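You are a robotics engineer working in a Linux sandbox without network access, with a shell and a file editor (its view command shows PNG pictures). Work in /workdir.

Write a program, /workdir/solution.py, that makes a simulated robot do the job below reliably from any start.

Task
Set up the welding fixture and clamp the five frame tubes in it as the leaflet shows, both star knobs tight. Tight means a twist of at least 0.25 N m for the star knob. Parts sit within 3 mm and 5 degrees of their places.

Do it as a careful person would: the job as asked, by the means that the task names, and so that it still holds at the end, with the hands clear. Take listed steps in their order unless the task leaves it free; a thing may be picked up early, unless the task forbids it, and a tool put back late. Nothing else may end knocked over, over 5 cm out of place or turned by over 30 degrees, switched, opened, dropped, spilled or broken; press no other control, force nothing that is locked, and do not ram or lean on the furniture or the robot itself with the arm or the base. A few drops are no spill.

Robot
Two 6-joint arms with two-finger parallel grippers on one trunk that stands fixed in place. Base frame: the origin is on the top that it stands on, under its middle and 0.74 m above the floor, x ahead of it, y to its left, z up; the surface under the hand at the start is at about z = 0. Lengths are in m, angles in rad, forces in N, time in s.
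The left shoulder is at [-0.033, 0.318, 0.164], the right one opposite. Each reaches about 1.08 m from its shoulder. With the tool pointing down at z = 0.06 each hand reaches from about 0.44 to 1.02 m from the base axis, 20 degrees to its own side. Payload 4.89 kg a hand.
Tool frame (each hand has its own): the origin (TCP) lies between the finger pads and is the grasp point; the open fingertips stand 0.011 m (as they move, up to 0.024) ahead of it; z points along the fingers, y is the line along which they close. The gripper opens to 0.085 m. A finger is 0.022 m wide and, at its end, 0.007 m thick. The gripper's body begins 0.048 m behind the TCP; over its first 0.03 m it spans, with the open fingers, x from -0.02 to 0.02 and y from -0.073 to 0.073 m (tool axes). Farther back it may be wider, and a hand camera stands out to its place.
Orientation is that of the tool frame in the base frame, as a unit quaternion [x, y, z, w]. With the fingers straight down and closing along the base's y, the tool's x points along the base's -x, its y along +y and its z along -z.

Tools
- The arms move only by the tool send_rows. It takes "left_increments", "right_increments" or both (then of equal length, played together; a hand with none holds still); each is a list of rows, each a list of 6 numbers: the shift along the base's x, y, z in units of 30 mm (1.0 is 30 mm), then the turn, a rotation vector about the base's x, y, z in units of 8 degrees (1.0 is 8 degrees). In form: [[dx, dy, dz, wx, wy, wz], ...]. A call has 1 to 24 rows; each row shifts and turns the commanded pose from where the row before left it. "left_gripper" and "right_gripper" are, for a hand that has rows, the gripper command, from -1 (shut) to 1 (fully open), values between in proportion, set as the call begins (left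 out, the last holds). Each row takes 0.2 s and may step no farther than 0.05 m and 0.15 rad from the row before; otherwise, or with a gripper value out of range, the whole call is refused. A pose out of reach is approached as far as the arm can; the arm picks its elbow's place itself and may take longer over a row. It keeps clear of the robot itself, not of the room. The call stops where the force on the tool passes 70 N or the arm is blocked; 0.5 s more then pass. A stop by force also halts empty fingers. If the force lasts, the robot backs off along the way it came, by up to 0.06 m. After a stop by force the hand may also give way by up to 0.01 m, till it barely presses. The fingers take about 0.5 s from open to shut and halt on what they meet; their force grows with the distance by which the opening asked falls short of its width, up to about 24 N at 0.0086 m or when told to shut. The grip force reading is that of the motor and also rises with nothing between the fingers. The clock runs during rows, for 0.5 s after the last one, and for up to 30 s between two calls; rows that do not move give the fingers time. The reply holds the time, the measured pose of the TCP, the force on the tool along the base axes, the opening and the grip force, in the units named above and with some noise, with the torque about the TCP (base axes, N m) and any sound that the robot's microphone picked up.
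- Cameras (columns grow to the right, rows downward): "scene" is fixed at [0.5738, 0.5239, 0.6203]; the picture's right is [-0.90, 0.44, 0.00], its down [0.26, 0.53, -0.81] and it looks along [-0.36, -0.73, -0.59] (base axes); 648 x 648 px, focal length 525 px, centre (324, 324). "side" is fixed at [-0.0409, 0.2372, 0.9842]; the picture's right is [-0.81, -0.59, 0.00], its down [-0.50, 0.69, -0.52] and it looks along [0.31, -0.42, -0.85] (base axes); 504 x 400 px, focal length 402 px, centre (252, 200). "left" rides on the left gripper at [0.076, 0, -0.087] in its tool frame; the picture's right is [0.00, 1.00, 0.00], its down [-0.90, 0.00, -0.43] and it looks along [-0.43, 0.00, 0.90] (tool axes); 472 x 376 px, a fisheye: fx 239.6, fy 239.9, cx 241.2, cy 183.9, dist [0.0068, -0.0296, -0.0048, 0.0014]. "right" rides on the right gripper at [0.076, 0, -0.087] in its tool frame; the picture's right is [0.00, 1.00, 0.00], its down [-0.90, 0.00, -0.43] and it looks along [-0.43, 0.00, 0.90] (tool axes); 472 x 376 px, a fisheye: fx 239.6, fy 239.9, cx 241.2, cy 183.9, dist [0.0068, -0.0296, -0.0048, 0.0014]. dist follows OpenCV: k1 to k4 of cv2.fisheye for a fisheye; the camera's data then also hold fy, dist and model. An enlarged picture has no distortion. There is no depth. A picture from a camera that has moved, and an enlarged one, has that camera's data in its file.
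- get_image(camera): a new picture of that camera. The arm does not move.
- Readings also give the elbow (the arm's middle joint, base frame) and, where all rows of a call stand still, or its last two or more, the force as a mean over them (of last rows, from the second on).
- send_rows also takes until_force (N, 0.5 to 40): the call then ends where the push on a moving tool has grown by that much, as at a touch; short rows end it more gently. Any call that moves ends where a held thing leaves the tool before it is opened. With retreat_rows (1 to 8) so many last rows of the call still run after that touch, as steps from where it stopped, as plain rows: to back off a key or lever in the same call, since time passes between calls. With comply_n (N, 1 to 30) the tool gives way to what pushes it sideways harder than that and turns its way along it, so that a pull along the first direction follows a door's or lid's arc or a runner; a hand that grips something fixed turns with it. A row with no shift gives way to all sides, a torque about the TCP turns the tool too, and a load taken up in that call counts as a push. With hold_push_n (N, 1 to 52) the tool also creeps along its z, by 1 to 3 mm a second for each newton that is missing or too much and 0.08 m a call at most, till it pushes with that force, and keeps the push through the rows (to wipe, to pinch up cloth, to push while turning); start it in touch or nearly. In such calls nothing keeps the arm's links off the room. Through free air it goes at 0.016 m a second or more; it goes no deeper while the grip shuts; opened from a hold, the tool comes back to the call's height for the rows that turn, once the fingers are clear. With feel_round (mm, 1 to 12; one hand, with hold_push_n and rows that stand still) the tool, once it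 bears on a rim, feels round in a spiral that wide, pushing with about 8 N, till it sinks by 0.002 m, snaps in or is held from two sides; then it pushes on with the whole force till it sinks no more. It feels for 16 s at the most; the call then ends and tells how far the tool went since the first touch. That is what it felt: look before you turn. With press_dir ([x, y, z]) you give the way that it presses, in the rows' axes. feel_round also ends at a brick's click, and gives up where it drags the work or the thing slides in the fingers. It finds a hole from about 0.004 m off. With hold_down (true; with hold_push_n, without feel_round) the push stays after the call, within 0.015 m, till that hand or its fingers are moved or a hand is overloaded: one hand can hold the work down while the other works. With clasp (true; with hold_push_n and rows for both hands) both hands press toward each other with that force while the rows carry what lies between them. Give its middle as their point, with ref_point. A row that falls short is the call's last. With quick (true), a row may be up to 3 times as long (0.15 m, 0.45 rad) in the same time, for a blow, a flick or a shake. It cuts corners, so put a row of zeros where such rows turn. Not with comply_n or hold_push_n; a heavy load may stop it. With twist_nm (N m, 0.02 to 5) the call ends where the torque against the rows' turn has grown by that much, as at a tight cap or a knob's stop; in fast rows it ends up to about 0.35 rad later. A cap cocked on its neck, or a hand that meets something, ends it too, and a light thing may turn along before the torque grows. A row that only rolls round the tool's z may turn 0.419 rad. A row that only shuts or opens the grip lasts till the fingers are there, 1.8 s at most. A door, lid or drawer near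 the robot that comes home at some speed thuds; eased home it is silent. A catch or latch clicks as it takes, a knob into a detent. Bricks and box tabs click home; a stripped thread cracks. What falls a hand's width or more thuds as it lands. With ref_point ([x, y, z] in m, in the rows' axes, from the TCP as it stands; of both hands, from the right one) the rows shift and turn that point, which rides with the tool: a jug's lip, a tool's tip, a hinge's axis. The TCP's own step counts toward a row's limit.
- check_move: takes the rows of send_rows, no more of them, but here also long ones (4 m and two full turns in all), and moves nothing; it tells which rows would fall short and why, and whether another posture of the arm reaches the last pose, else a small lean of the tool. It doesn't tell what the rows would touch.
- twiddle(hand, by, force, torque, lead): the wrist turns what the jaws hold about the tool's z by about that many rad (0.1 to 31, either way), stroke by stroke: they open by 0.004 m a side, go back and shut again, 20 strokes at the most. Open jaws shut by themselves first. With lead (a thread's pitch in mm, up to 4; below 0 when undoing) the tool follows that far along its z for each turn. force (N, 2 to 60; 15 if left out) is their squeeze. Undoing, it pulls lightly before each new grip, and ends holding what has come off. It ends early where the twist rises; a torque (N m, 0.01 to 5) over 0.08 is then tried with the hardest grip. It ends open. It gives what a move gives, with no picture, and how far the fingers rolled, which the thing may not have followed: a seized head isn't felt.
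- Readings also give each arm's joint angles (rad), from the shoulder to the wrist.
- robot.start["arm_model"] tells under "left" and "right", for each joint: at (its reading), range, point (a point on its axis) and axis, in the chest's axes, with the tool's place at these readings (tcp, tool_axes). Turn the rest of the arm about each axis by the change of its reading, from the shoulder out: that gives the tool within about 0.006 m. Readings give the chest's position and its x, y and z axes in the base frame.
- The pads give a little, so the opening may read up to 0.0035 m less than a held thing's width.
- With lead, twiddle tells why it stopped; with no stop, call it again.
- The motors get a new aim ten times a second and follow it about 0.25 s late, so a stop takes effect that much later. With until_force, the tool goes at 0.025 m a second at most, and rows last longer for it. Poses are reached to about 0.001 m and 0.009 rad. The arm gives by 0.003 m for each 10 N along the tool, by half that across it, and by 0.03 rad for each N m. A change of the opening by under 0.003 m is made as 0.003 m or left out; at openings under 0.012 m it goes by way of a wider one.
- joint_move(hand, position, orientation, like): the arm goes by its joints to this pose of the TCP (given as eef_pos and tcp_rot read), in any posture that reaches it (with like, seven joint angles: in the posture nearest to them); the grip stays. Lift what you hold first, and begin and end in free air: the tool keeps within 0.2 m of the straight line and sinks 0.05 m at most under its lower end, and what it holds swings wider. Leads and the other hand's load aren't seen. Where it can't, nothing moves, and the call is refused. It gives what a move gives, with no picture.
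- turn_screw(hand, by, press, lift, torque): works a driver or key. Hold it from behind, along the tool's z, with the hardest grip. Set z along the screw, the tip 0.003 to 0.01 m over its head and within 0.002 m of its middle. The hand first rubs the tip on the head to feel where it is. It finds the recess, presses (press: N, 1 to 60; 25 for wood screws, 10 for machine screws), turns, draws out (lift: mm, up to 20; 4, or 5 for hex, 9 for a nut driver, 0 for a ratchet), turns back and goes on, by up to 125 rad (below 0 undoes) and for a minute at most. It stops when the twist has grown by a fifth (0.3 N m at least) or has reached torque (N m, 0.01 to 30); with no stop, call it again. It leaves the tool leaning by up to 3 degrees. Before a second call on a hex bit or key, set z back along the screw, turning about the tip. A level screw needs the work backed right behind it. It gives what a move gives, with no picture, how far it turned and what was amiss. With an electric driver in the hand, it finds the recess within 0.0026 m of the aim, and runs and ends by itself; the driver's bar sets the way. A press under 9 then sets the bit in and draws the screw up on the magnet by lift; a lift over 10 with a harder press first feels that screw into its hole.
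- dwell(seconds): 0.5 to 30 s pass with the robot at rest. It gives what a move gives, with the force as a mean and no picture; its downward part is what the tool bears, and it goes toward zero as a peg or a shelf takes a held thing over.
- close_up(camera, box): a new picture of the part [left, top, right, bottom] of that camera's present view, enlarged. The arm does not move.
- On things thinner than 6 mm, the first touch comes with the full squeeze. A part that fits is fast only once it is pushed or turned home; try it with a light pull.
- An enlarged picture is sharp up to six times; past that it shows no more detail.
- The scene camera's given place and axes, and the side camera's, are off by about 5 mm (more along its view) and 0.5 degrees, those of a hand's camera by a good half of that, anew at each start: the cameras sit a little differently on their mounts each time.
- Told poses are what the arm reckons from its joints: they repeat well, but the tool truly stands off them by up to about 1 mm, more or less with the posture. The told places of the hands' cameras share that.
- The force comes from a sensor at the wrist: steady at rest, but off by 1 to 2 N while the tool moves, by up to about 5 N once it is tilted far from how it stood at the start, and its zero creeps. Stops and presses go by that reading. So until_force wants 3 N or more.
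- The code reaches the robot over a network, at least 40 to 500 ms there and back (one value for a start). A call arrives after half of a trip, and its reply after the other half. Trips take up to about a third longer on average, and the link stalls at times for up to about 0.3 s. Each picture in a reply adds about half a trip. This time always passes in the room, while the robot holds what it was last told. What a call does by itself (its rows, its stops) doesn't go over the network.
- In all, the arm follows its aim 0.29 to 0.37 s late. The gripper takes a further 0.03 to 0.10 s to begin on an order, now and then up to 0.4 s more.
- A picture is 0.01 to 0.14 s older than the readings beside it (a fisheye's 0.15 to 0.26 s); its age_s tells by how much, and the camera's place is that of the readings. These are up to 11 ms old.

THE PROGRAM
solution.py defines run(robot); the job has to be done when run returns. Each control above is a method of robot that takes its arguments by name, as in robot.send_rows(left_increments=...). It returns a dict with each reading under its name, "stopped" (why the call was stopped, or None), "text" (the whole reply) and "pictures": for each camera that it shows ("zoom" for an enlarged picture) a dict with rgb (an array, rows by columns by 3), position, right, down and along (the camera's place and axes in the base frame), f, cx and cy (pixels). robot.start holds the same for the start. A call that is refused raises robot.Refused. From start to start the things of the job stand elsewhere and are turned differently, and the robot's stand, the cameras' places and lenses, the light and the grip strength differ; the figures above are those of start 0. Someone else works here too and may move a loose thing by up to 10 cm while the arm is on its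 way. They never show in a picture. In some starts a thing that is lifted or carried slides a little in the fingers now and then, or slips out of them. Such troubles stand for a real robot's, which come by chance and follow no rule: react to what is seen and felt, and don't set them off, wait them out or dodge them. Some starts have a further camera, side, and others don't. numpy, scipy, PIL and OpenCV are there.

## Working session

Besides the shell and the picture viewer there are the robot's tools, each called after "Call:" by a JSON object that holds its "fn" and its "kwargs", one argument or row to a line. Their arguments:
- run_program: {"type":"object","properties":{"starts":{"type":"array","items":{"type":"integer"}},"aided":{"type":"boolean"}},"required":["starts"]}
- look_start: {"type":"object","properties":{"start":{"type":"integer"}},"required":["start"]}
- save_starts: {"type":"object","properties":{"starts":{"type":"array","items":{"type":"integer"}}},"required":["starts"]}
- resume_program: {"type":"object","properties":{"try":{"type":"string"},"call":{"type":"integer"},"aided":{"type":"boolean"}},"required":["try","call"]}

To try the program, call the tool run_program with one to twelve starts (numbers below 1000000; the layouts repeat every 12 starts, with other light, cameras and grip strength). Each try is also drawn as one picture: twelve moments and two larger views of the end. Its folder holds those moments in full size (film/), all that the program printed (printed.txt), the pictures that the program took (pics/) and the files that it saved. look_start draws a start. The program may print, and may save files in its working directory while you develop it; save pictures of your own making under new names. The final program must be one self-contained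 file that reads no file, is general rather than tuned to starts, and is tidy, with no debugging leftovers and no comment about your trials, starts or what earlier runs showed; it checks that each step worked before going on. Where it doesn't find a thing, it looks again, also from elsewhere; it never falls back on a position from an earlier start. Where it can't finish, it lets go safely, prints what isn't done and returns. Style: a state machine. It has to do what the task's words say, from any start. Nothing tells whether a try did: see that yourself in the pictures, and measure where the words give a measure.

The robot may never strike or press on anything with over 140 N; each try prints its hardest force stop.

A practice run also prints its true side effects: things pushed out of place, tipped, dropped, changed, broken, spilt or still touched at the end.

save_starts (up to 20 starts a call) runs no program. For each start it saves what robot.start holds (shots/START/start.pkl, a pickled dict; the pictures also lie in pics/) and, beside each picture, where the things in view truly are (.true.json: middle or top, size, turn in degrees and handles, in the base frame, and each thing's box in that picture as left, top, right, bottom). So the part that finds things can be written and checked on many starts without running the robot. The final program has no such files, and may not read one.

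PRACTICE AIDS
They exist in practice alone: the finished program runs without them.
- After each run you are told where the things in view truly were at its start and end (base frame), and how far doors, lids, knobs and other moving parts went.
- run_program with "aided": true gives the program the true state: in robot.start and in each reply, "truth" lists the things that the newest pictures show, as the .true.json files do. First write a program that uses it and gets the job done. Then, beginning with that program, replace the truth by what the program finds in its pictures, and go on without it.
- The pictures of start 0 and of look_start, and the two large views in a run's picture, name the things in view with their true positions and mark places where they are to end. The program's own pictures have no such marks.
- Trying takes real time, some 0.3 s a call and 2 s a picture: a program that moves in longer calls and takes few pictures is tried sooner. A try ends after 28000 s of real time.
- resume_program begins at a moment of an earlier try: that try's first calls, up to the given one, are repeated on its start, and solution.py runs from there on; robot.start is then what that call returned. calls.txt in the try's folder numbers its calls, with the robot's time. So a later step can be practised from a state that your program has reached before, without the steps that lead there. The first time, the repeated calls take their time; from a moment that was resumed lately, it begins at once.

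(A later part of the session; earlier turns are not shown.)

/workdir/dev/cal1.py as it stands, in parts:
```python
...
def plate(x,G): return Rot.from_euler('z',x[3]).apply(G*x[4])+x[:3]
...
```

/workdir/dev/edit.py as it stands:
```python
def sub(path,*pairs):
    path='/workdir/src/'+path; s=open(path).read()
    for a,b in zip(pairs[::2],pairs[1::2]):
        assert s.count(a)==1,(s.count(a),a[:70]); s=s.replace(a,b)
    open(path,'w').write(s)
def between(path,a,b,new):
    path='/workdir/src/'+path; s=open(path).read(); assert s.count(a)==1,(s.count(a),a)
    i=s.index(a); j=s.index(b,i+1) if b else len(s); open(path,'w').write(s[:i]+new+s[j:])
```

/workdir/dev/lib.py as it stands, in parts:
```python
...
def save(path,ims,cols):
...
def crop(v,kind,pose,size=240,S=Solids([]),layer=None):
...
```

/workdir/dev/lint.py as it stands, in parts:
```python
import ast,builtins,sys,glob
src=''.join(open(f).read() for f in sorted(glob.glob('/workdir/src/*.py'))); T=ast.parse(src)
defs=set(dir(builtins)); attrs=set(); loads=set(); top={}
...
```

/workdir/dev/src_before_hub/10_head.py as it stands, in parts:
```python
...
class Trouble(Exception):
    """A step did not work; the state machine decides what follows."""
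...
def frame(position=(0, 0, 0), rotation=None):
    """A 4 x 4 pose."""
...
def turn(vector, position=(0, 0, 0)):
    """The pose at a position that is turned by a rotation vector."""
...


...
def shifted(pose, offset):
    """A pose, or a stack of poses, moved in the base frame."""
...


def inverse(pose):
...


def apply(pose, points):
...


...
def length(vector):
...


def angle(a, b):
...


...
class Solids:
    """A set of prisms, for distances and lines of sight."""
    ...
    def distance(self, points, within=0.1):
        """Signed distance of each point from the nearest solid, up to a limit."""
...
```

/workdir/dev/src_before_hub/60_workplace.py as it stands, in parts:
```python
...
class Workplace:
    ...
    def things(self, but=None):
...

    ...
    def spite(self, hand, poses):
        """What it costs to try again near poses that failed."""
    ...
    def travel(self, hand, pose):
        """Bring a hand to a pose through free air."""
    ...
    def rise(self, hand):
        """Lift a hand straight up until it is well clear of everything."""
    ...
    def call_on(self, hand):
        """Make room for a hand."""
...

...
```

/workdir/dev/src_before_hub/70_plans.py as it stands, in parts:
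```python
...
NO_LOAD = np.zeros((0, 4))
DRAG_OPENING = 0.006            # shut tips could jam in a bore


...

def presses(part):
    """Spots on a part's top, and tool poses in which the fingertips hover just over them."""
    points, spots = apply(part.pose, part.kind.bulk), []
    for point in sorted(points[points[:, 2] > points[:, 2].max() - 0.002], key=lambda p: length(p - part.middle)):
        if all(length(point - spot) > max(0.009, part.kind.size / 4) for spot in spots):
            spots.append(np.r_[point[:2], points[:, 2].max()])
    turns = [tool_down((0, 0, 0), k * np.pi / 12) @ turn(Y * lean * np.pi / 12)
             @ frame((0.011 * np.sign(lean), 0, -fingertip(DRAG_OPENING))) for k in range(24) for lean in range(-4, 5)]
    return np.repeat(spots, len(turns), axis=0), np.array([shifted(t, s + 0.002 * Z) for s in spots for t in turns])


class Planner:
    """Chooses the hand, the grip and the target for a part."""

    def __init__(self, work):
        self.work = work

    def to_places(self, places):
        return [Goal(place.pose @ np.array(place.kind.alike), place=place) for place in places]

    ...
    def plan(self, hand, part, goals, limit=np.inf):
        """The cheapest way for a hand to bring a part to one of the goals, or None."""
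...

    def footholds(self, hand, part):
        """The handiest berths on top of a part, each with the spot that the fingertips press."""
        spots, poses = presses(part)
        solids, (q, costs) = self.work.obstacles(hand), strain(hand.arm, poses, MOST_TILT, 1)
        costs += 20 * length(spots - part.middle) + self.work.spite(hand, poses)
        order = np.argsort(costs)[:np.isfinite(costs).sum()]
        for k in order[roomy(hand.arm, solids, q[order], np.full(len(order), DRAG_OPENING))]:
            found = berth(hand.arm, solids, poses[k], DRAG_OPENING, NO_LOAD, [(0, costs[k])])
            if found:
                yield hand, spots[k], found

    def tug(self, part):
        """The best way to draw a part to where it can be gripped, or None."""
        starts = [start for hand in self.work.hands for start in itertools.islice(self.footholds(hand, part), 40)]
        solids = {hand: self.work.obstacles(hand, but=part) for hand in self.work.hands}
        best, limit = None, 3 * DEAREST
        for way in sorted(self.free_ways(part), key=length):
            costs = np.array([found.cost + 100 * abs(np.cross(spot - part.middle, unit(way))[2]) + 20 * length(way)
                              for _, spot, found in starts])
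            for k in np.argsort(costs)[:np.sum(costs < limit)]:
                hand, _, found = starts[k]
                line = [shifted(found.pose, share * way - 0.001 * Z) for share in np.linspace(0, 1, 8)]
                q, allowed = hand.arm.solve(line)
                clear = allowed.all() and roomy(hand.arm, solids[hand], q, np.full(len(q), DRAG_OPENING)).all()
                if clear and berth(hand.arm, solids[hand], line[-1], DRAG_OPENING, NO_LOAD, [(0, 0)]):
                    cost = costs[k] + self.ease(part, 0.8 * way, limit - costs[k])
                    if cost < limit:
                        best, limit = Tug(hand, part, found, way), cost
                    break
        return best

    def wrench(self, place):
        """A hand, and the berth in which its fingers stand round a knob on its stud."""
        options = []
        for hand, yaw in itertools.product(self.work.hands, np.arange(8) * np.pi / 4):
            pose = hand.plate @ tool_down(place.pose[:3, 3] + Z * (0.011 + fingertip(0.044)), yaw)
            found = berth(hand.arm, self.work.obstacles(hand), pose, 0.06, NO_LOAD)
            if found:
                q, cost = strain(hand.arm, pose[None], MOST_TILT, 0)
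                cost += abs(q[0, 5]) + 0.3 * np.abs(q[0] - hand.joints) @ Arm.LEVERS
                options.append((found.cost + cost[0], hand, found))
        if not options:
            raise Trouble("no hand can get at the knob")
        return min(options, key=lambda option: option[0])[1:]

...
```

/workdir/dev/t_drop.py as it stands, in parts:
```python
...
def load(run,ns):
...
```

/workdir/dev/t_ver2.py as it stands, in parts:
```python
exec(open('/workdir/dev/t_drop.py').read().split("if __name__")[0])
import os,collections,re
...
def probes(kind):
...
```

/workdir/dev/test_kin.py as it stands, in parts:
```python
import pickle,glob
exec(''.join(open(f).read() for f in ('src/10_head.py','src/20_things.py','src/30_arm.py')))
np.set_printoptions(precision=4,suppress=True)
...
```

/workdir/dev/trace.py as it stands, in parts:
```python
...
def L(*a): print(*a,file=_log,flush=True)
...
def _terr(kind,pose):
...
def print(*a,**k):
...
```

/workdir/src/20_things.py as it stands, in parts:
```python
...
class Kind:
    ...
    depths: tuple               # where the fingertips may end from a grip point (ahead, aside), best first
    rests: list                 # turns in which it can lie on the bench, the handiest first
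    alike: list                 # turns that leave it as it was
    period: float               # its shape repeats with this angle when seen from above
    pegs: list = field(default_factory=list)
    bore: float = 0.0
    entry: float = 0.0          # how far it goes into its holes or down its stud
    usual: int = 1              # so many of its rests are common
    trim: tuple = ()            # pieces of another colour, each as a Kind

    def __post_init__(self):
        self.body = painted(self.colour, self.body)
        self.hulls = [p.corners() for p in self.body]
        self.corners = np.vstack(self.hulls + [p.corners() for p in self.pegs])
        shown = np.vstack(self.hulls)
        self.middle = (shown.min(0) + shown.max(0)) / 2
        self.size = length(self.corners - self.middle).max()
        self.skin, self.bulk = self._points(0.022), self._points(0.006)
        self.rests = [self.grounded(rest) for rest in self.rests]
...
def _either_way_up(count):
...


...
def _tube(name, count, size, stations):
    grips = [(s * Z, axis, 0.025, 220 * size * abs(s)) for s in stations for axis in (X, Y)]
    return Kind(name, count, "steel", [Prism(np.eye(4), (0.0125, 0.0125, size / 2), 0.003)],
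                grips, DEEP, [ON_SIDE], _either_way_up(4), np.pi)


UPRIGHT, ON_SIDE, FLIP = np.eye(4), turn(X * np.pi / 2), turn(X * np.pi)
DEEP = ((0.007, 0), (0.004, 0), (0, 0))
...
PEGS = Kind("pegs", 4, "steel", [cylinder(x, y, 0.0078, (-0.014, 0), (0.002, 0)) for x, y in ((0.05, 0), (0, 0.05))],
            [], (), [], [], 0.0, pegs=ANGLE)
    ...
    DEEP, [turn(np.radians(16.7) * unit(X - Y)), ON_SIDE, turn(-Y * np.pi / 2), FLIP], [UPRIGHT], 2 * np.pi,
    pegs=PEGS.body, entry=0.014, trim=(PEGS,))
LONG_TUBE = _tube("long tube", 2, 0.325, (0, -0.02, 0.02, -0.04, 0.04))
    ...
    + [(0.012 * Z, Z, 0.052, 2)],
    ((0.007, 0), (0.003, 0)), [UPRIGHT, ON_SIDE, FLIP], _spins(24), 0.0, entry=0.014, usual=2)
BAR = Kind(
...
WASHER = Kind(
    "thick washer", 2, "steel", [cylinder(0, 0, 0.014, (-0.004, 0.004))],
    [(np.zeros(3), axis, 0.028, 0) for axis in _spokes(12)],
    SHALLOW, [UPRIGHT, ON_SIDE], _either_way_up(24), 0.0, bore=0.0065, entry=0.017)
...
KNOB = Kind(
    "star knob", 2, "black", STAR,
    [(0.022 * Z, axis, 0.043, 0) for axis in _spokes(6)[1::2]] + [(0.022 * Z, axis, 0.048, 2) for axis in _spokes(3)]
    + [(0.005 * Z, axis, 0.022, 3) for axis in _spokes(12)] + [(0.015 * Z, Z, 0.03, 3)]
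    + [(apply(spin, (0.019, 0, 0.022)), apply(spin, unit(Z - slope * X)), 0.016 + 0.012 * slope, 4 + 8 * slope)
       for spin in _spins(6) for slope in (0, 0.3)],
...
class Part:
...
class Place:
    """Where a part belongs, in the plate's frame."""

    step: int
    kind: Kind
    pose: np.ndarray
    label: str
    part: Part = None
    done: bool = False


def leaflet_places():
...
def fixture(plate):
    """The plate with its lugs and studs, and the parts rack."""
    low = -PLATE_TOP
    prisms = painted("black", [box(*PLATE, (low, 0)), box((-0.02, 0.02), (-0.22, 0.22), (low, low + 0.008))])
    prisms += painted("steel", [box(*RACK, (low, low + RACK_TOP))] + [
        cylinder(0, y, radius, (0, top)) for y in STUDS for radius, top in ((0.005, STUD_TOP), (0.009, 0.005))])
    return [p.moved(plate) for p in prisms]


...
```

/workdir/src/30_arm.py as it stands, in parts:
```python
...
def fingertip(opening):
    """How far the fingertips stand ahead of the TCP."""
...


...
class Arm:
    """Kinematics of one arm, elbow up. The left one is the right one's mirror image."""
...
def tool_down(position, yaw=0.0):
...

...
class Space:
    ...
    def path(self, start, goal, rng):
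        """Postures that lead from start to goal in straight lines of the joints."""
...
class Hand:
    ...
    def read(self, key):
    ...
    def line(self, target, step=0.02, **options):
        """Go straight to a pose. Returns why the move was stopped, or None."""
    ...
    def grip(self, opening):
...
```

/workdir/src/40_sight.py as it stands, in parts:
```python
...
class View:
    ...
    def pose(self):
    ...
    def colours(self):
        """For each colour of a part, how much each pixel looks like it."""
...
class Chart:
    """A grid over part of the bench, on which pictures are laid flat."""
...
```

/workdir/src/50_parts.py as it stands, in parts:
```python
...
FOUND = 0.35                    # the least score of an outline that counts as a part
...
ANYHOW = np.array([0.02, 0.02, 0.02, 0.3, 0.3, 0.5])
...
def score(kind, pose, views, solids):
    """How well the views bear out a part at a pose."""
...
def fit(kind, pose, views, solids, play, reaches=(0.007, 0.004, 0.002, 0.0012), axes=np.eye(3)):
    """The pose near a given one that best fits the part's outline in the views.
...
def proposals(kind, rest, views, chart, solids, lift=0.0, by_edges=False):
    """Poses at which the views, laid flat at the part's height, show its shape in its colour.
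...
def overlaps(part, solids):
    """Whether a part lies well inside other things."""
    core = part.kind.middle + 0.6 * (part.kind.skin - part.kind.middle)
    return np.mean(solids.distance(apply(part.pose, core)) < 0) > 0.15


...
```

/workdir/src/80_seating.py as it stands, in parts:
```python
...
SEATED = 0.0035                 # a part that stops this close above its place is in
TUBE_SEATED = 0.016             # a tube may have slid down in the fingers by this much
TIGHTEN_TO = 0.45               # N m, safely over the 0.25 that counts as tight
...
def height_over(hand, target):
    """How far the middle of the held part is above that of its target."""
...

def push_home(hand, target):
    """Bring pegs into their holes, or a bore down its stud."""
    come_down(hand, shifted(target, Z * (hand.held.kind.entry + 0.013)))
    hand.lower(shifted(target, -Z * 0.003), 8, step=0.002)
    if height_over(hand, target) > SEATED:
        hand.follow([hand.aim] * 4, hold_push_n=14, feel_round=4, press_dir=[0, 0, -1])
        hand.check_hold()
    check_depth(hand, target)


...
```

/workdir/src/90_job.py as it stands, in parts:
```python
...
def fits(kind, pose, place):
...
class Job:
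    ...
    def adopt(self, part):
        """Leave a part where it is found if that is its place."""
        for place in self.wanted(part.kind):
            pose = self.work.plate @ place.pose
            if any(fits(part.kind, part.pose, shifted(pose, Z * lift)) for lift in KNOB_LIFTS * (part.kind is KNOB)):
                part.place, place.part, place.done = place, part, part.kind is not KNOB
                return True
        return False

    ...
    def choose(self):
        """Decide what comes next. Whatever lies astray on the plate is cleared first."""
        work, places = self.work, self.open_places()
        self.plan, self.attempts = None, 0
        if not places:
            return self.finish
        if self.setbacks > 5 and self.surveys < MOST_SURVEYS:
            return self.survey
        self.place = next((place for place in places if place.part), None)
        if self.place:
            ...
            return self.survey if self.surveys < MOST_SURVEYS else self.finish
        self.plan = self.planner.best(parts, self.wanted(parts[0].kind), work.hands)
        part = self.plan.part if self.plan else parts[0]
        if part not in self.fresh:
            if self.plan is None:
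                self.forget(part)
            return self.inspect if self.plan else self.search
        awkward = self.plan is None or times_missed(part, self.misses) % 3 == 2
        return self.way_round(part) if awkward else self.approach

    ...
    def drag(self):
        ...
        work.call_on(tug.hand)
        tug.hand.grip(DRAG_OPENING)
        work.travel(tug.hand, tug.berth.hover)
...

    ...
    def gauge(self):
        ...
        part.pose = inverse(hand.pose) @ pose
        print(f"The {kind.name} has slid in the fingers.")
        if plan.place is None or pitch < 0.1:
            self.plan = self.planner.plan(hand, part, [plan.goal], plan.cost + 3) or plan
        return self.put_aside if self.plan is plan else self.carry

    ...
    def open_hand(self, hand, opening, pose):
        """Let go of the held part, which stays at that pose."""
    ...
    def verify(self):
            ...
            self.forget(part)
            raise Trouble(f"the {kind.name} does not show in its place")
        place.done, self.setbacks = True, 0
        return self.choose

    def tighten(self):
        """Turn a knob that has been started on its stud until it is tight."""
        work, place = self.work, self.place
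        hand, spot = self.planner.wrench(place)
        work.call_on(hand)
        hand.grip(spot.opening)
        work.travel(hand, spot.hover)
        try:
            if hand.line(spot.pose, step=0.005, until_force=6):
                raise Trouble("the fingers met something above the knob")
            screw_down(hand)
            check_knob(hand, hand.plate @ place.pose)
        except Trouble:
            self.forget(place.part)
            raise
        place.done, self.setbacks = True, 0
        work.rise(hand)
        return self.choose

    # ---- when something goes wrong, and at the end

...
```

```bash
cd /workdir && export OMP_NUM_THREADS=1; python - <<'EOF'
import sys; sys.path.insert(0,'/workdir/dev')
from edit import *
sub('20_things.py',
"""    trim: tuple = ()            # pieces of another colour, each as a Kind
""","""    trim: tuple = ()            # pieces of another colour, each as a Kind
    probes: tuple = ()          # over these points it is pressed if it may have jammed
""",
"""                grips, DEEP, [ON_SIDE], _either_way_up(4), np.pi)""",
"""                grips, DEEP, [ON_SIDE], _either_way_up(4), np.pi, probes=(0.35 * size * Z, -0.35 * size * Z))""",
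"entry=0.014, trim=(PEGS,))","entry=0.014, trim=(PEGS,), probes=(0.05 * X, 0.05 * Y))",
"entry=0.014, usual=2)","entry=0.014, usual=2, probes=(0 * Z,))",
"""    part: Part = None
    done: bool = False
""","""    part: Part = None
    doubted: bool = False       # its part has not been felt to go all the way down
    done: bool = False
""")
between('70_plans.py','def presses(part):','class Planner:',
'''def on_top(part, points):
    """Points raised to the height of a part's top."""
    return np.asarray(points) * (1, 1, 0) + Z * apply(part.pose, part.kind.bulk)[:, 2].max()


def top_spots(part):
    """Spots spread over a part's top."""
    points, spots = apply(part.pose, part.kind.bulk), []
    for point in sorted(points[points[:, 2] > points[:, 2].max() - 0.002], key=lambda p: length(p - part.middle)):
        if all(length(point - spot) > max(0.009, part.kind.size / 4) for spot in spots):
            spots.append(point)
    return on_top(part, spots)


def presses(spots):
    """Tool poses in which the fingertips hover just over the spots, and the spot of each."""
    turns = [tool_down((0, 0, 0), k * np.pi / 12) @ turn(Y * lean * np.pi / 12)
             @ frame((0.011 * np.sign(lean), 0, -fingertip(NARROW))) for k in range(24) for lean in range(-4, 5)]
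    return np.array([shifted(t, s + HOVER * Z) for s in spots for t in turns]), np.repeat(spots, len(turns), axis=0)


''')
sub('70_plans.py',
"DRAG_OPENING = 0.006            # shut tips could jam in a bore\n","NARROW = 0.006                  # the opening for pressing on things: shut tips could jam in a bore\nHOVER = 0.002\n",
'''    def footholds(self, hand, part):
        """The handiest berths on top of a part, each with the spot that the fingertips press."""
        spots, poses = presses(part)
''','''    def footholds(self, hand, part, spots):
        """The handiest berths at spots on top of a part, each with its spot."""
        poses, spots = presses(spots)
''',
"costs += 20 * length(spots - part.middle) + self.work.spite(hand, poses)",
"costs += 20 * length(spots - part.middle) + self.work.spite(hand, poses)\n        costs += 0.1 * np.abs(q - hand.joints) @ Arm.LEVERS",
'''        starts = [start for hand in self.work.hands for start in itertools.islice(self.footholds(hand, part), 40)]
''','''        starts = [start for hand in self.work.hands
                  for start in itertools.islice(self.footholds(hand, part, top_spots(part)), 40)]
''',
'''    def wrench(self, place):''','''    def tamper(self, part, probe):
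        """A hand, and the berth from which it can press a part at one of its probes."""
        spots = on_top(part, apply(part.pose, [probe]))
        options = [option for hand in self.work.hands
                   for option in itertools.islice(self.footholds(hand, part, spots), 4)]
        if not options:
            raise Trouble(f"no hand can press on the {part.kind.name}")
        hand, _, found = min(options, key=lambda option: option[2].cost)
        return hand, found

    def wrench(self, place):''')
import re
for f in ('70_plans.py','90_job.py'):
    p='/workdir/src/'+f; s=open(p).read(); open(p,'w').write(s.replace('DRAG_OPENING','NARROW'))
sub('80_seating.py',
"TUBE_SEATED = 0.016 ","FLUSH = 0.0015                  # and this close there is no doubt of it\nTUBE_SEATED = 0.016 ",
'''def push_home(hand, target):''','''def press_down(hand, over_it):
    """Press the fingertips on a part's top. Returns how much higher than it should that stands."""
    hand.line(shifted(over_it, Z * 0.012), step=0.005, until_force=4)
    if not hand.line(shifted(over_it, -Z * 0.014), step=0.002, until_force=16):
        raise Trouble("the fingertips found nothing to press on")
    return hand.pose[2, 3] - over_it[2, 3] + HOVER


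def push_home(hand, target):''')
sub('90_job.py',
"""                part.place, place.part, place.done = place, part, part.kind is not KNOB
""","""                part.pose, part.place, place.part, place.doubted = pose, place, part, True
""",
"""        print(f"The {kind.name} has slid in the fingers.")
        if plan.place is None""","""        print(f"The {kind.name} has slid in the fingers.")
        if plan.place:
            plan.place.doubted = True
        if plan.place is None""",
"""        plan = self.plan
        self.open_hand(plan.hand, plan.drop.opening, self.work.plate @ plan.target)
        if plan.place:
            plan.part.place, plan.place.part = plan.place, plan.part
""","""        plan = self.plan
        height = height_over(plan.hand, plan.hand.plate @ plan.target)
        self.open_hand(plan.hand, plan.drop.opening, self.work.plate @ plan.target)
        if plan.place:
            plan.part.place, plan.place.part = plan.place, plan.part
            plan.place.doubted |= abs(height) > FLUSH
""",
"""            raise Trouble(f"the {kind.name} does not show in its place")
        place.done, self.setbacks = True, 0
        return self.choose
""","""            raise Trouble(f"the {kind.name} does not show in its place")
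        return self.tamp if place.doubted and kind.probes else self.tick_off

    def tamp(self):
        \"\"\"Press a part that may have jammed on its way in, and feel that it is down. If not, it is seated anew.\"\"\"
        work, place, part = self.work, self.place, self.place.part
        for _ in range(3):
            heights = []
            for probe in part.kind.probes:
                hand, spot = self.planner.tamper(part, probe)
                work.call_on(hand)
                hand.grip(NARROW)
                work.travel(hand, spot.hover)
                heights.append(press_down(hand, hand.plate @ inverse(work.plate) @ spot.pose))
                hand.line(spot.hover)
            if max(heights) < 0.002:
                return self.tick_off
        part.pose, part.score, part.place, place.part = shifted(part.pose, Z * np.mean(heights)), FOUND, None, None
        raise Trouble(f"the {part.kind.name} stands {1000 * max(heights):.0f} mm too high")

    def tick_off(self):
        self.place.done, self.setbacks = True, 0
        return self.choose
""",
"""        place.done, self.setbacks = True, 0
        work.rise(hand)
        return self.choose
""","""        work.rise(hand)
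        return self.tick_off
""")
EOF
cat >> dev/trace.py <<'EOF'
_cd=check_depth
def check_depth(hand,target):
    L(f'   depth {hand.name} {hand.held.kind.name} {1000*height_over(hand,target):.1f}'); _cd(hand,target)
_pd=press_down
def press_down(hand,over_it):
    v=_pd(hand,over_it); L(f'   pressed {hand.name} {_J.place.kind.name} {1000*v:.1f} tilt {np.degrees(angle(over_it[:3,2],-Z)):.0f}',_terr(_J.place.kind,_J.place.part.pose)); return v
_ca=calibrate
def calibrate(*a):
    p,s=_ca(*a); L(f'   calibrated {s:.2f}',p[:3,3]); return p,s
EOF
python dev/lint.py; grep -n "DROP thick washer" -A14 runs/028_start76/trace.txt | cut -c1-200 | tail -32; grep -n "stock" runs/028_start76/trace.txt | tail -7
```

```text
undefined set()
unused ['_']
long []
621:   >> DROP thick washer [ 0.4199 -0.6901  0.1246]
622-      685 send_rows {'right_gripper': -0.06} [ 0.4198 -0.6902  0.1452] F [ 0.   0.3 -1.2] T [-0.02 -0.02  0.03] w 0.0402 
623-      686 send_rows {'right_gripper': -1.0} [ 0.4198 -0.6902  0.1452] F [-0.2  0.2 -1.6] T [ 0.   -0.05  0.03] w 0.0 
624-   >> carry: dropped
625-   TROUBLE
626-recover call 686 clock 1349.1
627-      688 send_rows {'right_gripper': -0.72} [ 0.4198 -0.6902  0.1452] F [-0.2  0.2 -1.4] T [-0.01 -0.04  0.02] w 0.0121 
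628-search call 689 clock 1353.1
629-      690 send_rows {'right_gripper': 1.0} [ 0.4198 -0.6901  0.1452] F [-0.3  0.1 -1.5] T [ 0.   -0.06  0.03] w 0.085 
630-   stock v121-124 5s gone []
631-   found thick washer 0.88 [ 0.421 -0.69   0.068] up [0.01 0.   1.  ] truth_err [ 0.8 -0.4 -0.5] tilt 0 
632-choose call 702 clock 1373.0
633-   plan right thick washer [ 0.421 -0.69   0.068] -> step 8, thick washer 1 of 2 cost 0.8 tilt 1/0
634-approach call 702 clock 1373.0
635-      703 send_rows {'right_gripper': 0.18} [ 0.4701 -0.6303  0.2457] F [ 0.   0.  -0.9] T [-0.01  0.09  0.04] w 0.0499 
--
672:   >> DROP thick washer [ 0.3723 -0.3551  0.1011]
673-      737 send_rows {'right_gripper': -0.07} [ 0.3718 -0.3554  0.1248] F [ 0.2  1.2 -2.2] T [-0.22  0.1   0.05] w 0.0398 
674-      738 send_rows {'right_gripper': -1.0} [ 0.3718 -0.3554  0.1248] F [ 0.   1.1 -2.2] T [-0.2   0.07  0.06] w 0.0 
675-   >> carry: dropped
676-   TROUBLE
677-recover call 738 clock 1438.3
678-      740 send_rows {'right_gripper': -0.72} [ 0.3718 -0.3553  0.1248] F [ 0.2  1.3 -2.2] T [-0.22  0.09  0.05] w 0.0121 
679-search call 741 clock 1442.2
680-      742 send_rows {'right_gripper': 1.0} [ 0.3718 -0.3554  0.1248] F [ 0.2  1.2 -2.2] T [-0.21  0.09  0.05] w 0.0846 
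681-   stock v130-133 5s gone []
682-survey call 754 clock 1460.3
683-   stock v134-151 27s gone []
684-   known [('knob', np.float64(0.66)), ('knob', np.float64(0.51))]
685-choose call 808 clock 1544.4
686-   >> No thick washer is known.
630:   stock v121-124 5s gone []
681:   stock v130-133 5s gone []
683:   stock v134-151 27s gone []
688:   stock v152-169 28s gone []
693:   stock v170-187 29s gone []
698:   stock v188-205 30s gone []
703:   stock v206-223 27s gone []
```

```bash
cd /workdir && export OMP_NUM_THREADS=1; python - <<'EOF'
exec(open('/workdir/dev/t_drop.py').read().split("if __name__")[0])
w,V,d=load('028_start76',range(130,134))
print([(t['centre'],t['tilt']) for t in d['truth'] if 'washer' in t['name']])
save('/workdir/v/fits.png',[cv2.resize(v.rgb,(560,560)) for v in V],2)
EOF
```

```text
[([0.406, -0.615, 0.079], 0)]
```

View /workdir/v/fits.png

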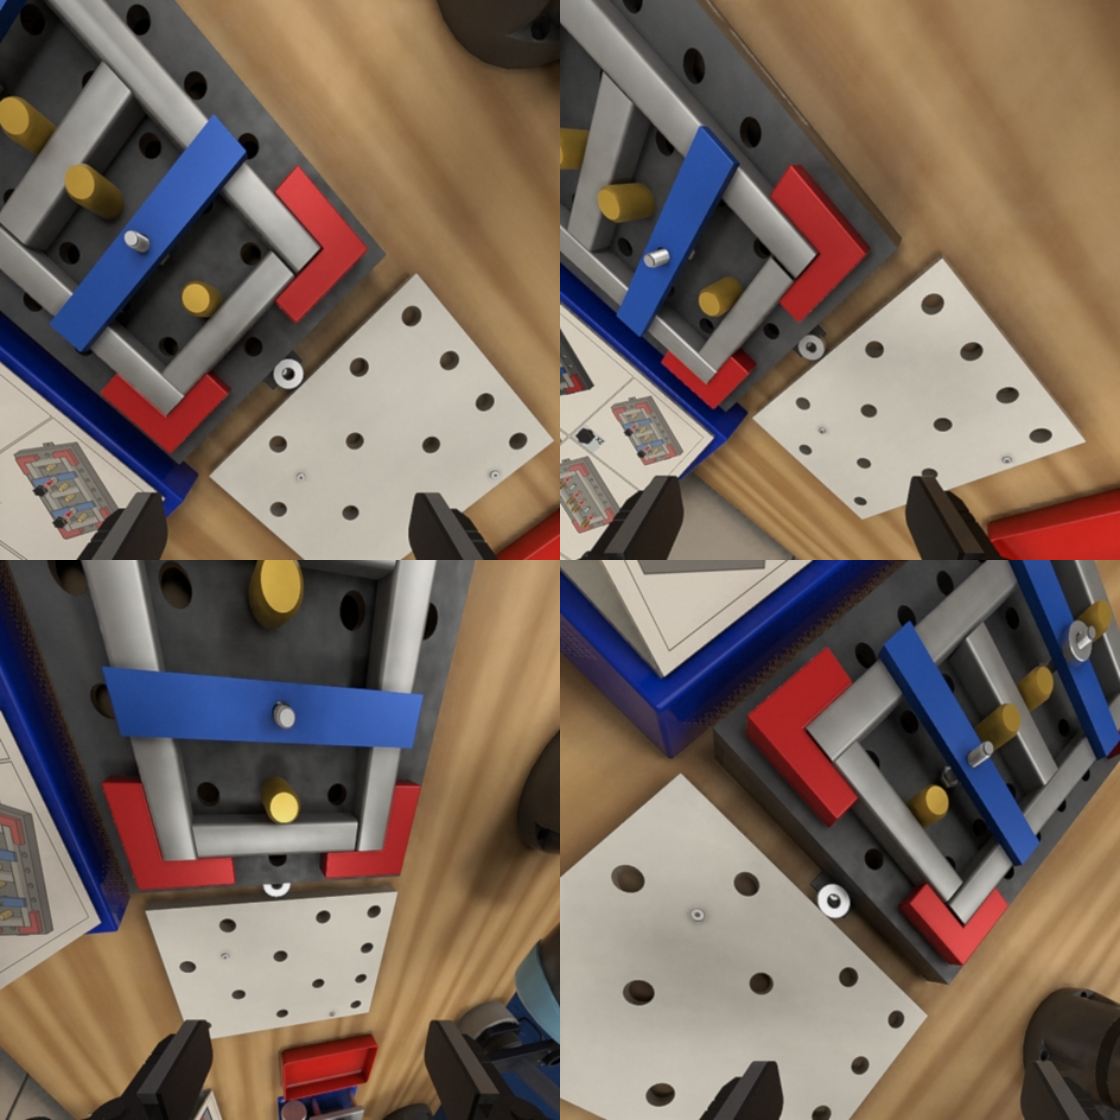

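```bash
cd /workdir && export OMP_NUM_THREADS=1; python dev/t_drop.py 028_start76 washer 130 133; python - <<'EOF'
exec(open('/workdir/dev/t_drop.py').read().split("if __name__")[0])
w,V,d=load('028_start76',range(130,134)); S=Solids(w.things())
p=fit(WASHER,w.plate@frame((0,.214,-.028)),V,S,ANYHOW); print(p[:3,3]-w.plate[:3,3],p[:3,2],score(WASHER,p,V,S),[round(score(WASHER,p,[v],S),2) for v in V],overlaps(Part(WASHER,p),S),S.distance(apply(p,WASHER.bulk)).min())
spot=d['lost'][1][:2]; chart=Chart(spot-.22,spot+.22,w.plate)
for lift in (0,.016):
    print([np.round(q[:3,3]-w.plate[:3,3],3) for q in proposals(WASHER,WASHER.rests[0],V,chart,S,lift,True)[:5]])
print([np.round(q[:3,3]-w.plate[:3,3],3) for q in proposals(WASHER,WASHER.rests[0],V,chart,S)[:5]])
save('/workdir/v/fits.png',[crop(v,WASHER,p,260,S) for v in V]+[crop(v,WASHER,p,260,S,v.colours['steel'].astype(float)) for v in V],4)
EOF
```

```text
lying 4 1.1s
   0.08 [ 0.3774 -0.5047  0.044 ] [0. 0. 1.] credit 0.08
   0.07 [ 0.2985 -0.5313  0.044 ] [0. 0. 1.] credit 0.07
   0.05 [ 0.2974 -0.4429  0.044 ] [0. 0. 1.] credit 0.05
tumbled 12 4.9s
   0.61 [ 0.4037 -0.3264  0.0078] [ 0.01 -0.15  0.99] credit 0.61
   0.58 [ 0.4038 -0.3272  0.0086] [ 0.06 -0.38  0.92] credit 0.58
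   0.57 [ 0.4033 -0.3256  0.0071] [-0.04  0.25  0.97] credit 0.57
[([0.406, -0.615, 0.079], 0)]
[-0.0014  0.2149 -0.0322] [0.0371 0.0154 0.9992] 0.6891790528776784 [np.float64(0.64), np.float64(0.67), np.float64(0.73), np.float64(0.6)] True -0.0039532462158767025
[array([-0.001,  0.216, -0.036]), array([-0.029,  0.04 ,  0.004]), array([-0.105,  0.008,  0.004]), array([-0.113,  0.096,  0.004]), array([0.021, 0.186, 0.004])]
[array([-0.003,  0.216, -0.036]), array([-0.075,  0.15 ,  0.004]), array([-0.047,  0.152,  0.004]), array([0.049, 0.004, 0.004]), array([-0.049,  0.004,  0.004])]
[array([-0.001,  0.216, -0.036]), array([-0.105,  0.006,  0.004]), array([-0.031,  0.04 ,  0.004]), array([-0.109,  0.096,  0.004]), array([-0.109, -0.022,  0.004])]
```

View /workdir/v/fits.png

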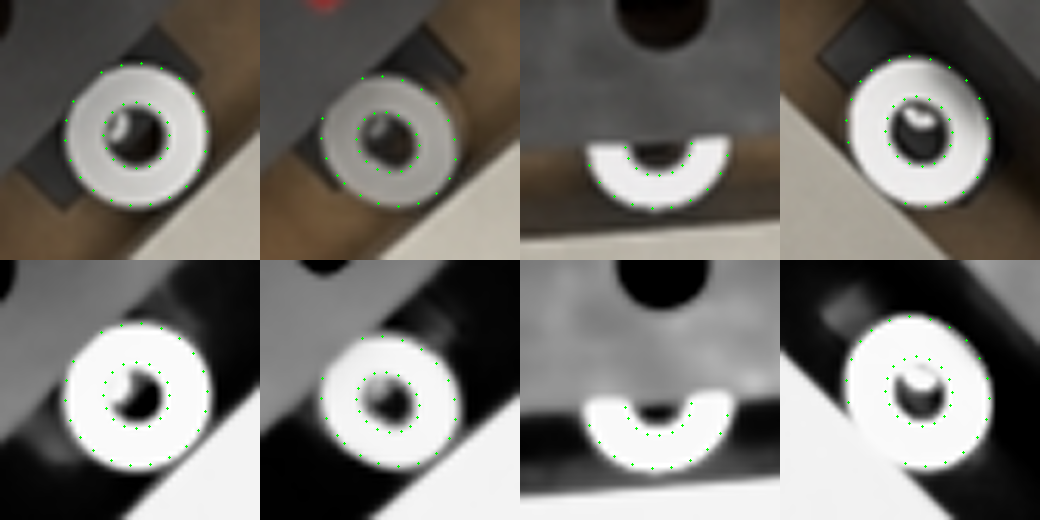

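```bash
cd /workdir && export OMP_NUM_THREADS=1; python - <<'EOF'
import sys; sys.path.insert(0,'/workdir/dev')
from edit import *
sub('20_things.py',"(-0.22, 0.22), (low, low + 0.008))","(-0.22, 0.22), (low, low + 0.004))")
sub('50_parts.py',"np.mean(solids.distance(apply(part.pose, core)) < 0) > 0.15","np.mean(solids.distance(apply(part.pose, core) + 0.002 * Z) < 0) > 0.15")
EOF
python dev/t_knob.py washer 028_start76:130:133; for s in 85 83 77; do echo == $s; grep -E "DROP (thick|star)|stock|found|>>|plan|known" runs/028_start$s/trace.txt | sed -n '/DROP \(thick\|star\)/,$p' | sed 's/np.float64//g; s/truth_err/te/' | cut -c1-150 | grep -v "carry: dropped" | head -48; done
```

```text
028_start76:130:133 6s [(np.float64(0.65), array([-0.001,  0.215, -0.032]), array([0.02, 0.14, 0.99]))]
    5s no plan; tug None
== 85
   >> DROP thick washer [ 0.402  -0.5729  0.1106]
   stock v122-125 5s gone []
   stock v126-143 27s gone []
   found thick washer 0.59 [ 0.402 -0.577  0.079] up [0.18 0.65 0.74] te [-0.   0.3  0.5] tilt 53 
   known [('sher', (0.76)), ('knob', (0.64)), ('knob', (0.57)), ('sher', (0.59))]
   plan right thick washer [ 0.402 -0.577  0.079] -> step 8, thick washer 1 of 2 cost 2.3 tilt 42/0
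   >> inspect: the thick washer does not show as it did
   stock v145-148 5s gone []
   stock v149-166 28s gone []
   known [('sher', (0.76)), ('knob', (0.64)), ('knob', (0.57))]
   plan right thick washer [ 0.134 -0.03   0.004] -> step 8, thick washer 2 of 2 cost 0.4 tilt 0/0
   plan right thick washer [ 0.132 -0.03   0.004] -> step 8, thick washer 2 of 2 cost 0.2 tilt 0/0
   >> No thick washer is known.
   stock v171-188 30s gone []
   found thick washer 0.59 [ 0.401 -0.577  0.079] up [0.29 0.65 0.7 ] te [-1.   0.1  0.9] tilt 53 
   known [('knob', (0.64)), ('knob', (0.57)), ('sher', (0.59))]
   plan right thick washer [ 0.401 -0.577  0.079] -> step 8, thick washer 1 of 2 cost 2.1 tilt 45/0
   >> inspect: the thick washer does not show as it did
   stock v190-193 6s gone []
   found thick washer 0.50 [ 0.402 -0.577  0.079] up [0.3  0.66 0.69] te [-0.1  0.1  0.6] tilt 53 
   plan right thick washer [ 0.402 -0.577  0.079] -> step 8, thick washer 1 of 2 cost 2.3 tilt 47/0
   plan right star knob [ 0.378 -0.727  0.022] -> step 9, star knob 2 of 2 cost 0.6 tilt 0/0
   plan right star knob [ 0.378 -0.728  0.022] -> step 9, star knob 2 of 2 cost 0.5 tilt 0/0
   plan right star knob [ 0.307 -0.985  0.022] -> step 9, star knob 1 of 2 cost 0.8 tilt 0/0
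   plan right star knob [ 0.306 -0.985  0.022] -> step 9, star knob 1 of 2 cost 0.6 tilt 0/0
   >> DROP star knob [ 0.4215 -0.5746  0.1454]
   stock v202-205 20s gone []
   found star knob 0.52 [ 0.471 -0.741  0.007] up [-0.    0.02 -1.  ]  
   plan right star knob [ 0.471 -0.741  0.007] -> [ 0.05 -0.33 -0.02] cost 24.0 tilt 31/61
   >> DROP star knob [ 0.477  -0.7498  0.1098]
   stock v207-210 22s gone []
   found star knob 0.73 [ 0.4   -0.686  0.021] up [0.01 1.   0.02]  
   plan right star knob [ 0.4   -0.686  0.021] -> [-0.09 -0.32 -0.03] cost 13.6 tilt 1/35
   >> DROP star knob [ 0.3262 -0.7505  0.0897]
   stock v212-215 14s gone []
   found star knob 0.63 [ 0.36  -0.817  0.007] up [ 0.   -0.01 -1.  ]  
   plan right star knob [ 0.36  -0.817  0.007] -> [-0.07 -0.39 -0.02] cost 24.1 tilt 30/60
   >> DROP star knob [ 0.355  -0.8162  0.2189]
   stock v217-220 1s gone []
   found star knob 0.72 [ 0.413 -0.516  0.105] up [0. 0. 1.]  
   plan right star knob [ 0.413 -0.516  0.105] -> step 9, star knob 1 of 2 cost 0.5 tilt 0/0
   >> approach: the star knob does not show where it should be
   stock v222-225 30s gone []
   stock v226-243 37s gone []
   found star knob 0.63 [ 0.382 -0.843  0.021] up [-0.02  1.   -0.01]  
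   known [('knob', (0.63))]
   plan right star knob [ 0.382 -0.843  0.021] -> [-0.02 -0.4  -0.04] cost 8.0 tilt 45/45
   plan right star knob [ 0.382 -0.842  0.021] -> [-0.02 -0.4  -0.04] cost 7.9 tilt 45/45
== 83
   >> DROP star knob [ 0.455  -0.4565  0.1022]
   stock v128-131 1s gone []
   found star knob 0.72 [ 0.454 -0.456  0.022] up [0. 0. 1.]  
   plan right star knob [ 0.454 -0.456  0.022] -> step 9, star knob 1 of 2 cost 0.6 tilt 0/0
   >> DROP star knob [ 0.4484 -0.2011  0.1267]
   stock v133-136 40s gone []
   stock v137-154 75s gone []
   known [('knob', (0.53))]
   plan right star knob [ 0.302 -0.466  0.022] -> step 9, star knob 1 of 2 cost 3.4 tilt 0/0
   plan right star knob [ 0.301 -0.465  0.022] -> step 9, star knob 1 of 2 cost 3.3 tilt 0/0
   >> seat: the knob's thread did not catch
   >> No star knob is known.
   stock v159-176 60s gone []
   known []
   >> No star knob is known.
   stock v177-194 62s gone []
   known []
   >> No star knob is known.
   stock v195-212 63s gone []
   found star knob 0.62 [ 0.447 -0.209  0.085] up [-0.23  0.51  0.83]  
   known [('knob', (0.62))]
   plan right star knob [ 0.447 -0.209  0.085] -> step 9, star knob 2 of 2 cost 2.0 tilt 34/0
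   plan right star knob [ 0.445 -0.211  0.085] -> step 9, star knob 2 of 2 cost 1.9 tilt 34/0
   >> seat: the knob's thread did not catch
   >> The star knob has slid in the fingers.
   plan right star knob [-0.003  0.     0.016] -> [-0.23  0.05 -0.04] cost 2.6 tilt 0/24
   plan right star knob [0.175 0.011 0.022] -> step 9, star knob 2 of 2 cost 0.5 tilt 0/0
   plan right star knob [0.174 0.009 0.022] -> step 9, star knob 2 of 2 cost 0.5 tilt 0/0
   >> DROP star knob [0.2596 0.0319 0.1088]
   stock v219-222 26s gone []
   found star knob 0.67 [ 0.151 -0.038  0.02 ] up [-0.01  0.82  0.58]  
   plan right star knob [ 0.151 -0.038  0.02 ] -> [-0.23  0.17 -0.04] cost 6.9 tilt 10/45
   plan right star knob [0.175 0.131 0.022] -> step 9, star knob 2 of 2 cost 0.6 tilt 0/0
   plan right star knob [0.173 0.13  0.022] -> step 9, star knob 2 of 2 cost 0.5 tilt 0/0
   >> The fixture is set up and both knobs are tight.
   >> real 2900s cpu 469s troubles 12 mem 304
== 77
   >> DROP thick washer [ 0.4061 -0.216   0.1265]
   stock v115-118 1s gone []
   found thick washer 0.76 [ 0.406 -0.214  0.079] up [0. 0. 1.] te [ 0.7  0.6 -0. ] tilt 0 ADOPTED
   plan right star knob [ 0.448 -0.504  0.022] -> step 9, star knob 1 of 2 cost 0.9 tilt 0/0
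   plan right star knob [ 0.448 -0.503  0.022] -> step 9, star knob 1 of 2 cost 0.8 tilt 0/0
   >> DROP star knob [ 0.459  -0.4068  0.1037]
   stock v121-124 3s gone []
   found star knob 0.73 [ 0.459 -0.407  0.022] up [0. 0. 1.]  
   plan right star knob [ 0.459 -0.407  0.022] -> step 9, star knob 1 of 2 cost 0.8 tilt 0/0
   >> DROP star knob [ 0.4383 -0.2894  0.119 ]
   stock v126-129 33s gone []
   found star knob 0.64 [ 0.439 -0.289  0.086] up [-0.01  0.01  1.  ]  
   plan right star knob [ 0.439 -0.289  0.086] -> step 9, star knob 1 of 2 cost 0.8 tilt 1/0
   >> DROP star knob [ 0.4134 -0.2316  0.1365]
   stock v131-134 34s gone []
   found star knob 0.67 [ 0.44  -0.254  0.073] up [-0.13  0.51  0.85]  
   plan right star knob [ 0.44  -0.254  0.073] -> [ 0.07 -0.31 -0.04] cost 6.3 tilt 9/30
   >> grasp: the fingers shut to 10 mm on the star knob
   stock v136-139 42s gone []
   found star knob 0.65 [ 0.446 -0.258  0.062] up [0.03 0.75 0.67]  
   plan right stop pin [ 0.404 -0.266  0.052] -> [ 0.07 -0.31 -0.03] cost 2.3 tilt 0/0
   plan right stop pin [ 0.406 -0.266  0.052] -> [ 0.07 -0.31 -0.03] cost 2.2 tilt 0/0
   stock v143-146 33s gone []
   found star knob 0.65 [ 0.447 -0.257  0.062] up [-0.01  0.74  0.67]  
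   >> drag: the fingertips did not find the top of the star knob
   stock v147-150 32s gone []
   found star knob 0.75 [ 0.446 -0.257  0.061] up [-0.02  0.71  0.71]  
   stock v151-168 0s gone []
   known [('knob', (0.48)), (' pin', 0.35), ('knob', (0.75))]
   stock v169-172 28s gone []
   found star knob 0.63 [ 0.449 -0.256  0.067] up [ 0.21 -0.2   0.96]  
   plan right star knob [ 0.449 -0.256  0.067] -> [-0.23  0.08 -0.04] cost 5.2 tilt 17/0
   >> grasp: the fingers shut to 24 mm on the star knob
   stock v174-177 29s gone []
   found star knob 0.68 [ 0.444 -0.256  0.062] up [-0.04  0.73  0.68]  
   >> choose: no hand can get hold of the star knob
   stock v178-181 35s gone []
   found star knob 0.78 [ 0.445 -0.256  0.062] up [-0.05  0.74  0.67]  
   stock v182-199 90s gone ['star knob']
   found star knob 0.63 [ 0.443 -0.258  0.061] up [0.46 0.5  0.74]  
   known [('knob', (0.48)), (' pin', 0.35), ('knob', (0.63))]
   stock v200-203 30s gone []
   found star knob 0.79 [ 0.444 -0.256  0.062] up [-0.05  0.74  0.67]  
   plan right star knob [ 0.444 -0.256  0.062] -> [ 0.18 -0.33 -0.03] cost 19.7 tilt 28/21
   >> DROP star knob [ 0.5945 -0.4806  0.1009]
   stock v205-208 25s gone []
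   found star knob 0.40 [ 0.557 -0.604  0.007] up [-0.  0. -1.]  
   plan right stop pin [ 0.474 -0.451  0.026] -> step 5, stop pin 1 of 4 cost 1.4 tilt 0/0
```

```bash
cd /workdir; ls; ls dev; wc -l src/*; cat build.sh; cat dev/opt.py dev/opt3.py
```

```text
build.sh
dev
pics
runs
shots
solution.py
src
start0
v
base0.py
base1.py
brief.py
cal1.py
cal3r.npy
cam.py
dragger.py
dropper.py
edit.py
exp1.py
exp_drag.py
fails_36.pkl
fails_42.pkl
hub_poses.pkl
k68.pkl
knobshape.py
lib.py
lint.py
meas.py
mont.py
opt.py
opt2.py
opt3.py
parts0.pkl
parts11.pkl
parts2.pkl
parts3.pkl
parts5.pkl
plain_v1.py
probe_run.py
showfits.py
showlog.py
src_before_hub
stop_early.py
survey_run.py
sv.py
t_101.py
t_68.py
t_cal.py
t_cal2.py
t_cal3.py
t_drop.py
t_fails.py
t_find.py
t_held.py
t_hub.py
t_knob.py
t_mirror.py
t_mover.py
t_plan.py
t_pocket.py
t_rack.py
t_seq.py
t_trim.py
t_tug.py
t_ver.py
t_ver2.py
t_why.py
test_kin.py
trace.py
   204 src/10_head.py
   270 src/20_things.py
   344 src/30_arm.py
   295 src/40_sight.py
   325 src/50_parts.py
   155 src/60_workplace.py
   353 src/70_plans.py
   150 src/80_seating.py
   527 src/90_job.py
  2623 total
#!/bin/sh
# usage: build.sh [dev add-ons...]
cd /workdir
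cat src/*.py "$@" > solution.py
python -c "import ast;ast.parse(open('solution.py').read())" && wc -l solution.py
cv2.setNumThreads(1)
cv2.setNumThreads(1)
_P.update({'corner block':0.15,'long tube':0.1,'short tube':0.12,'stop pin':0.25,'clamp bar':0.2,'thick washer':0.45,'star knob':0.6})
```

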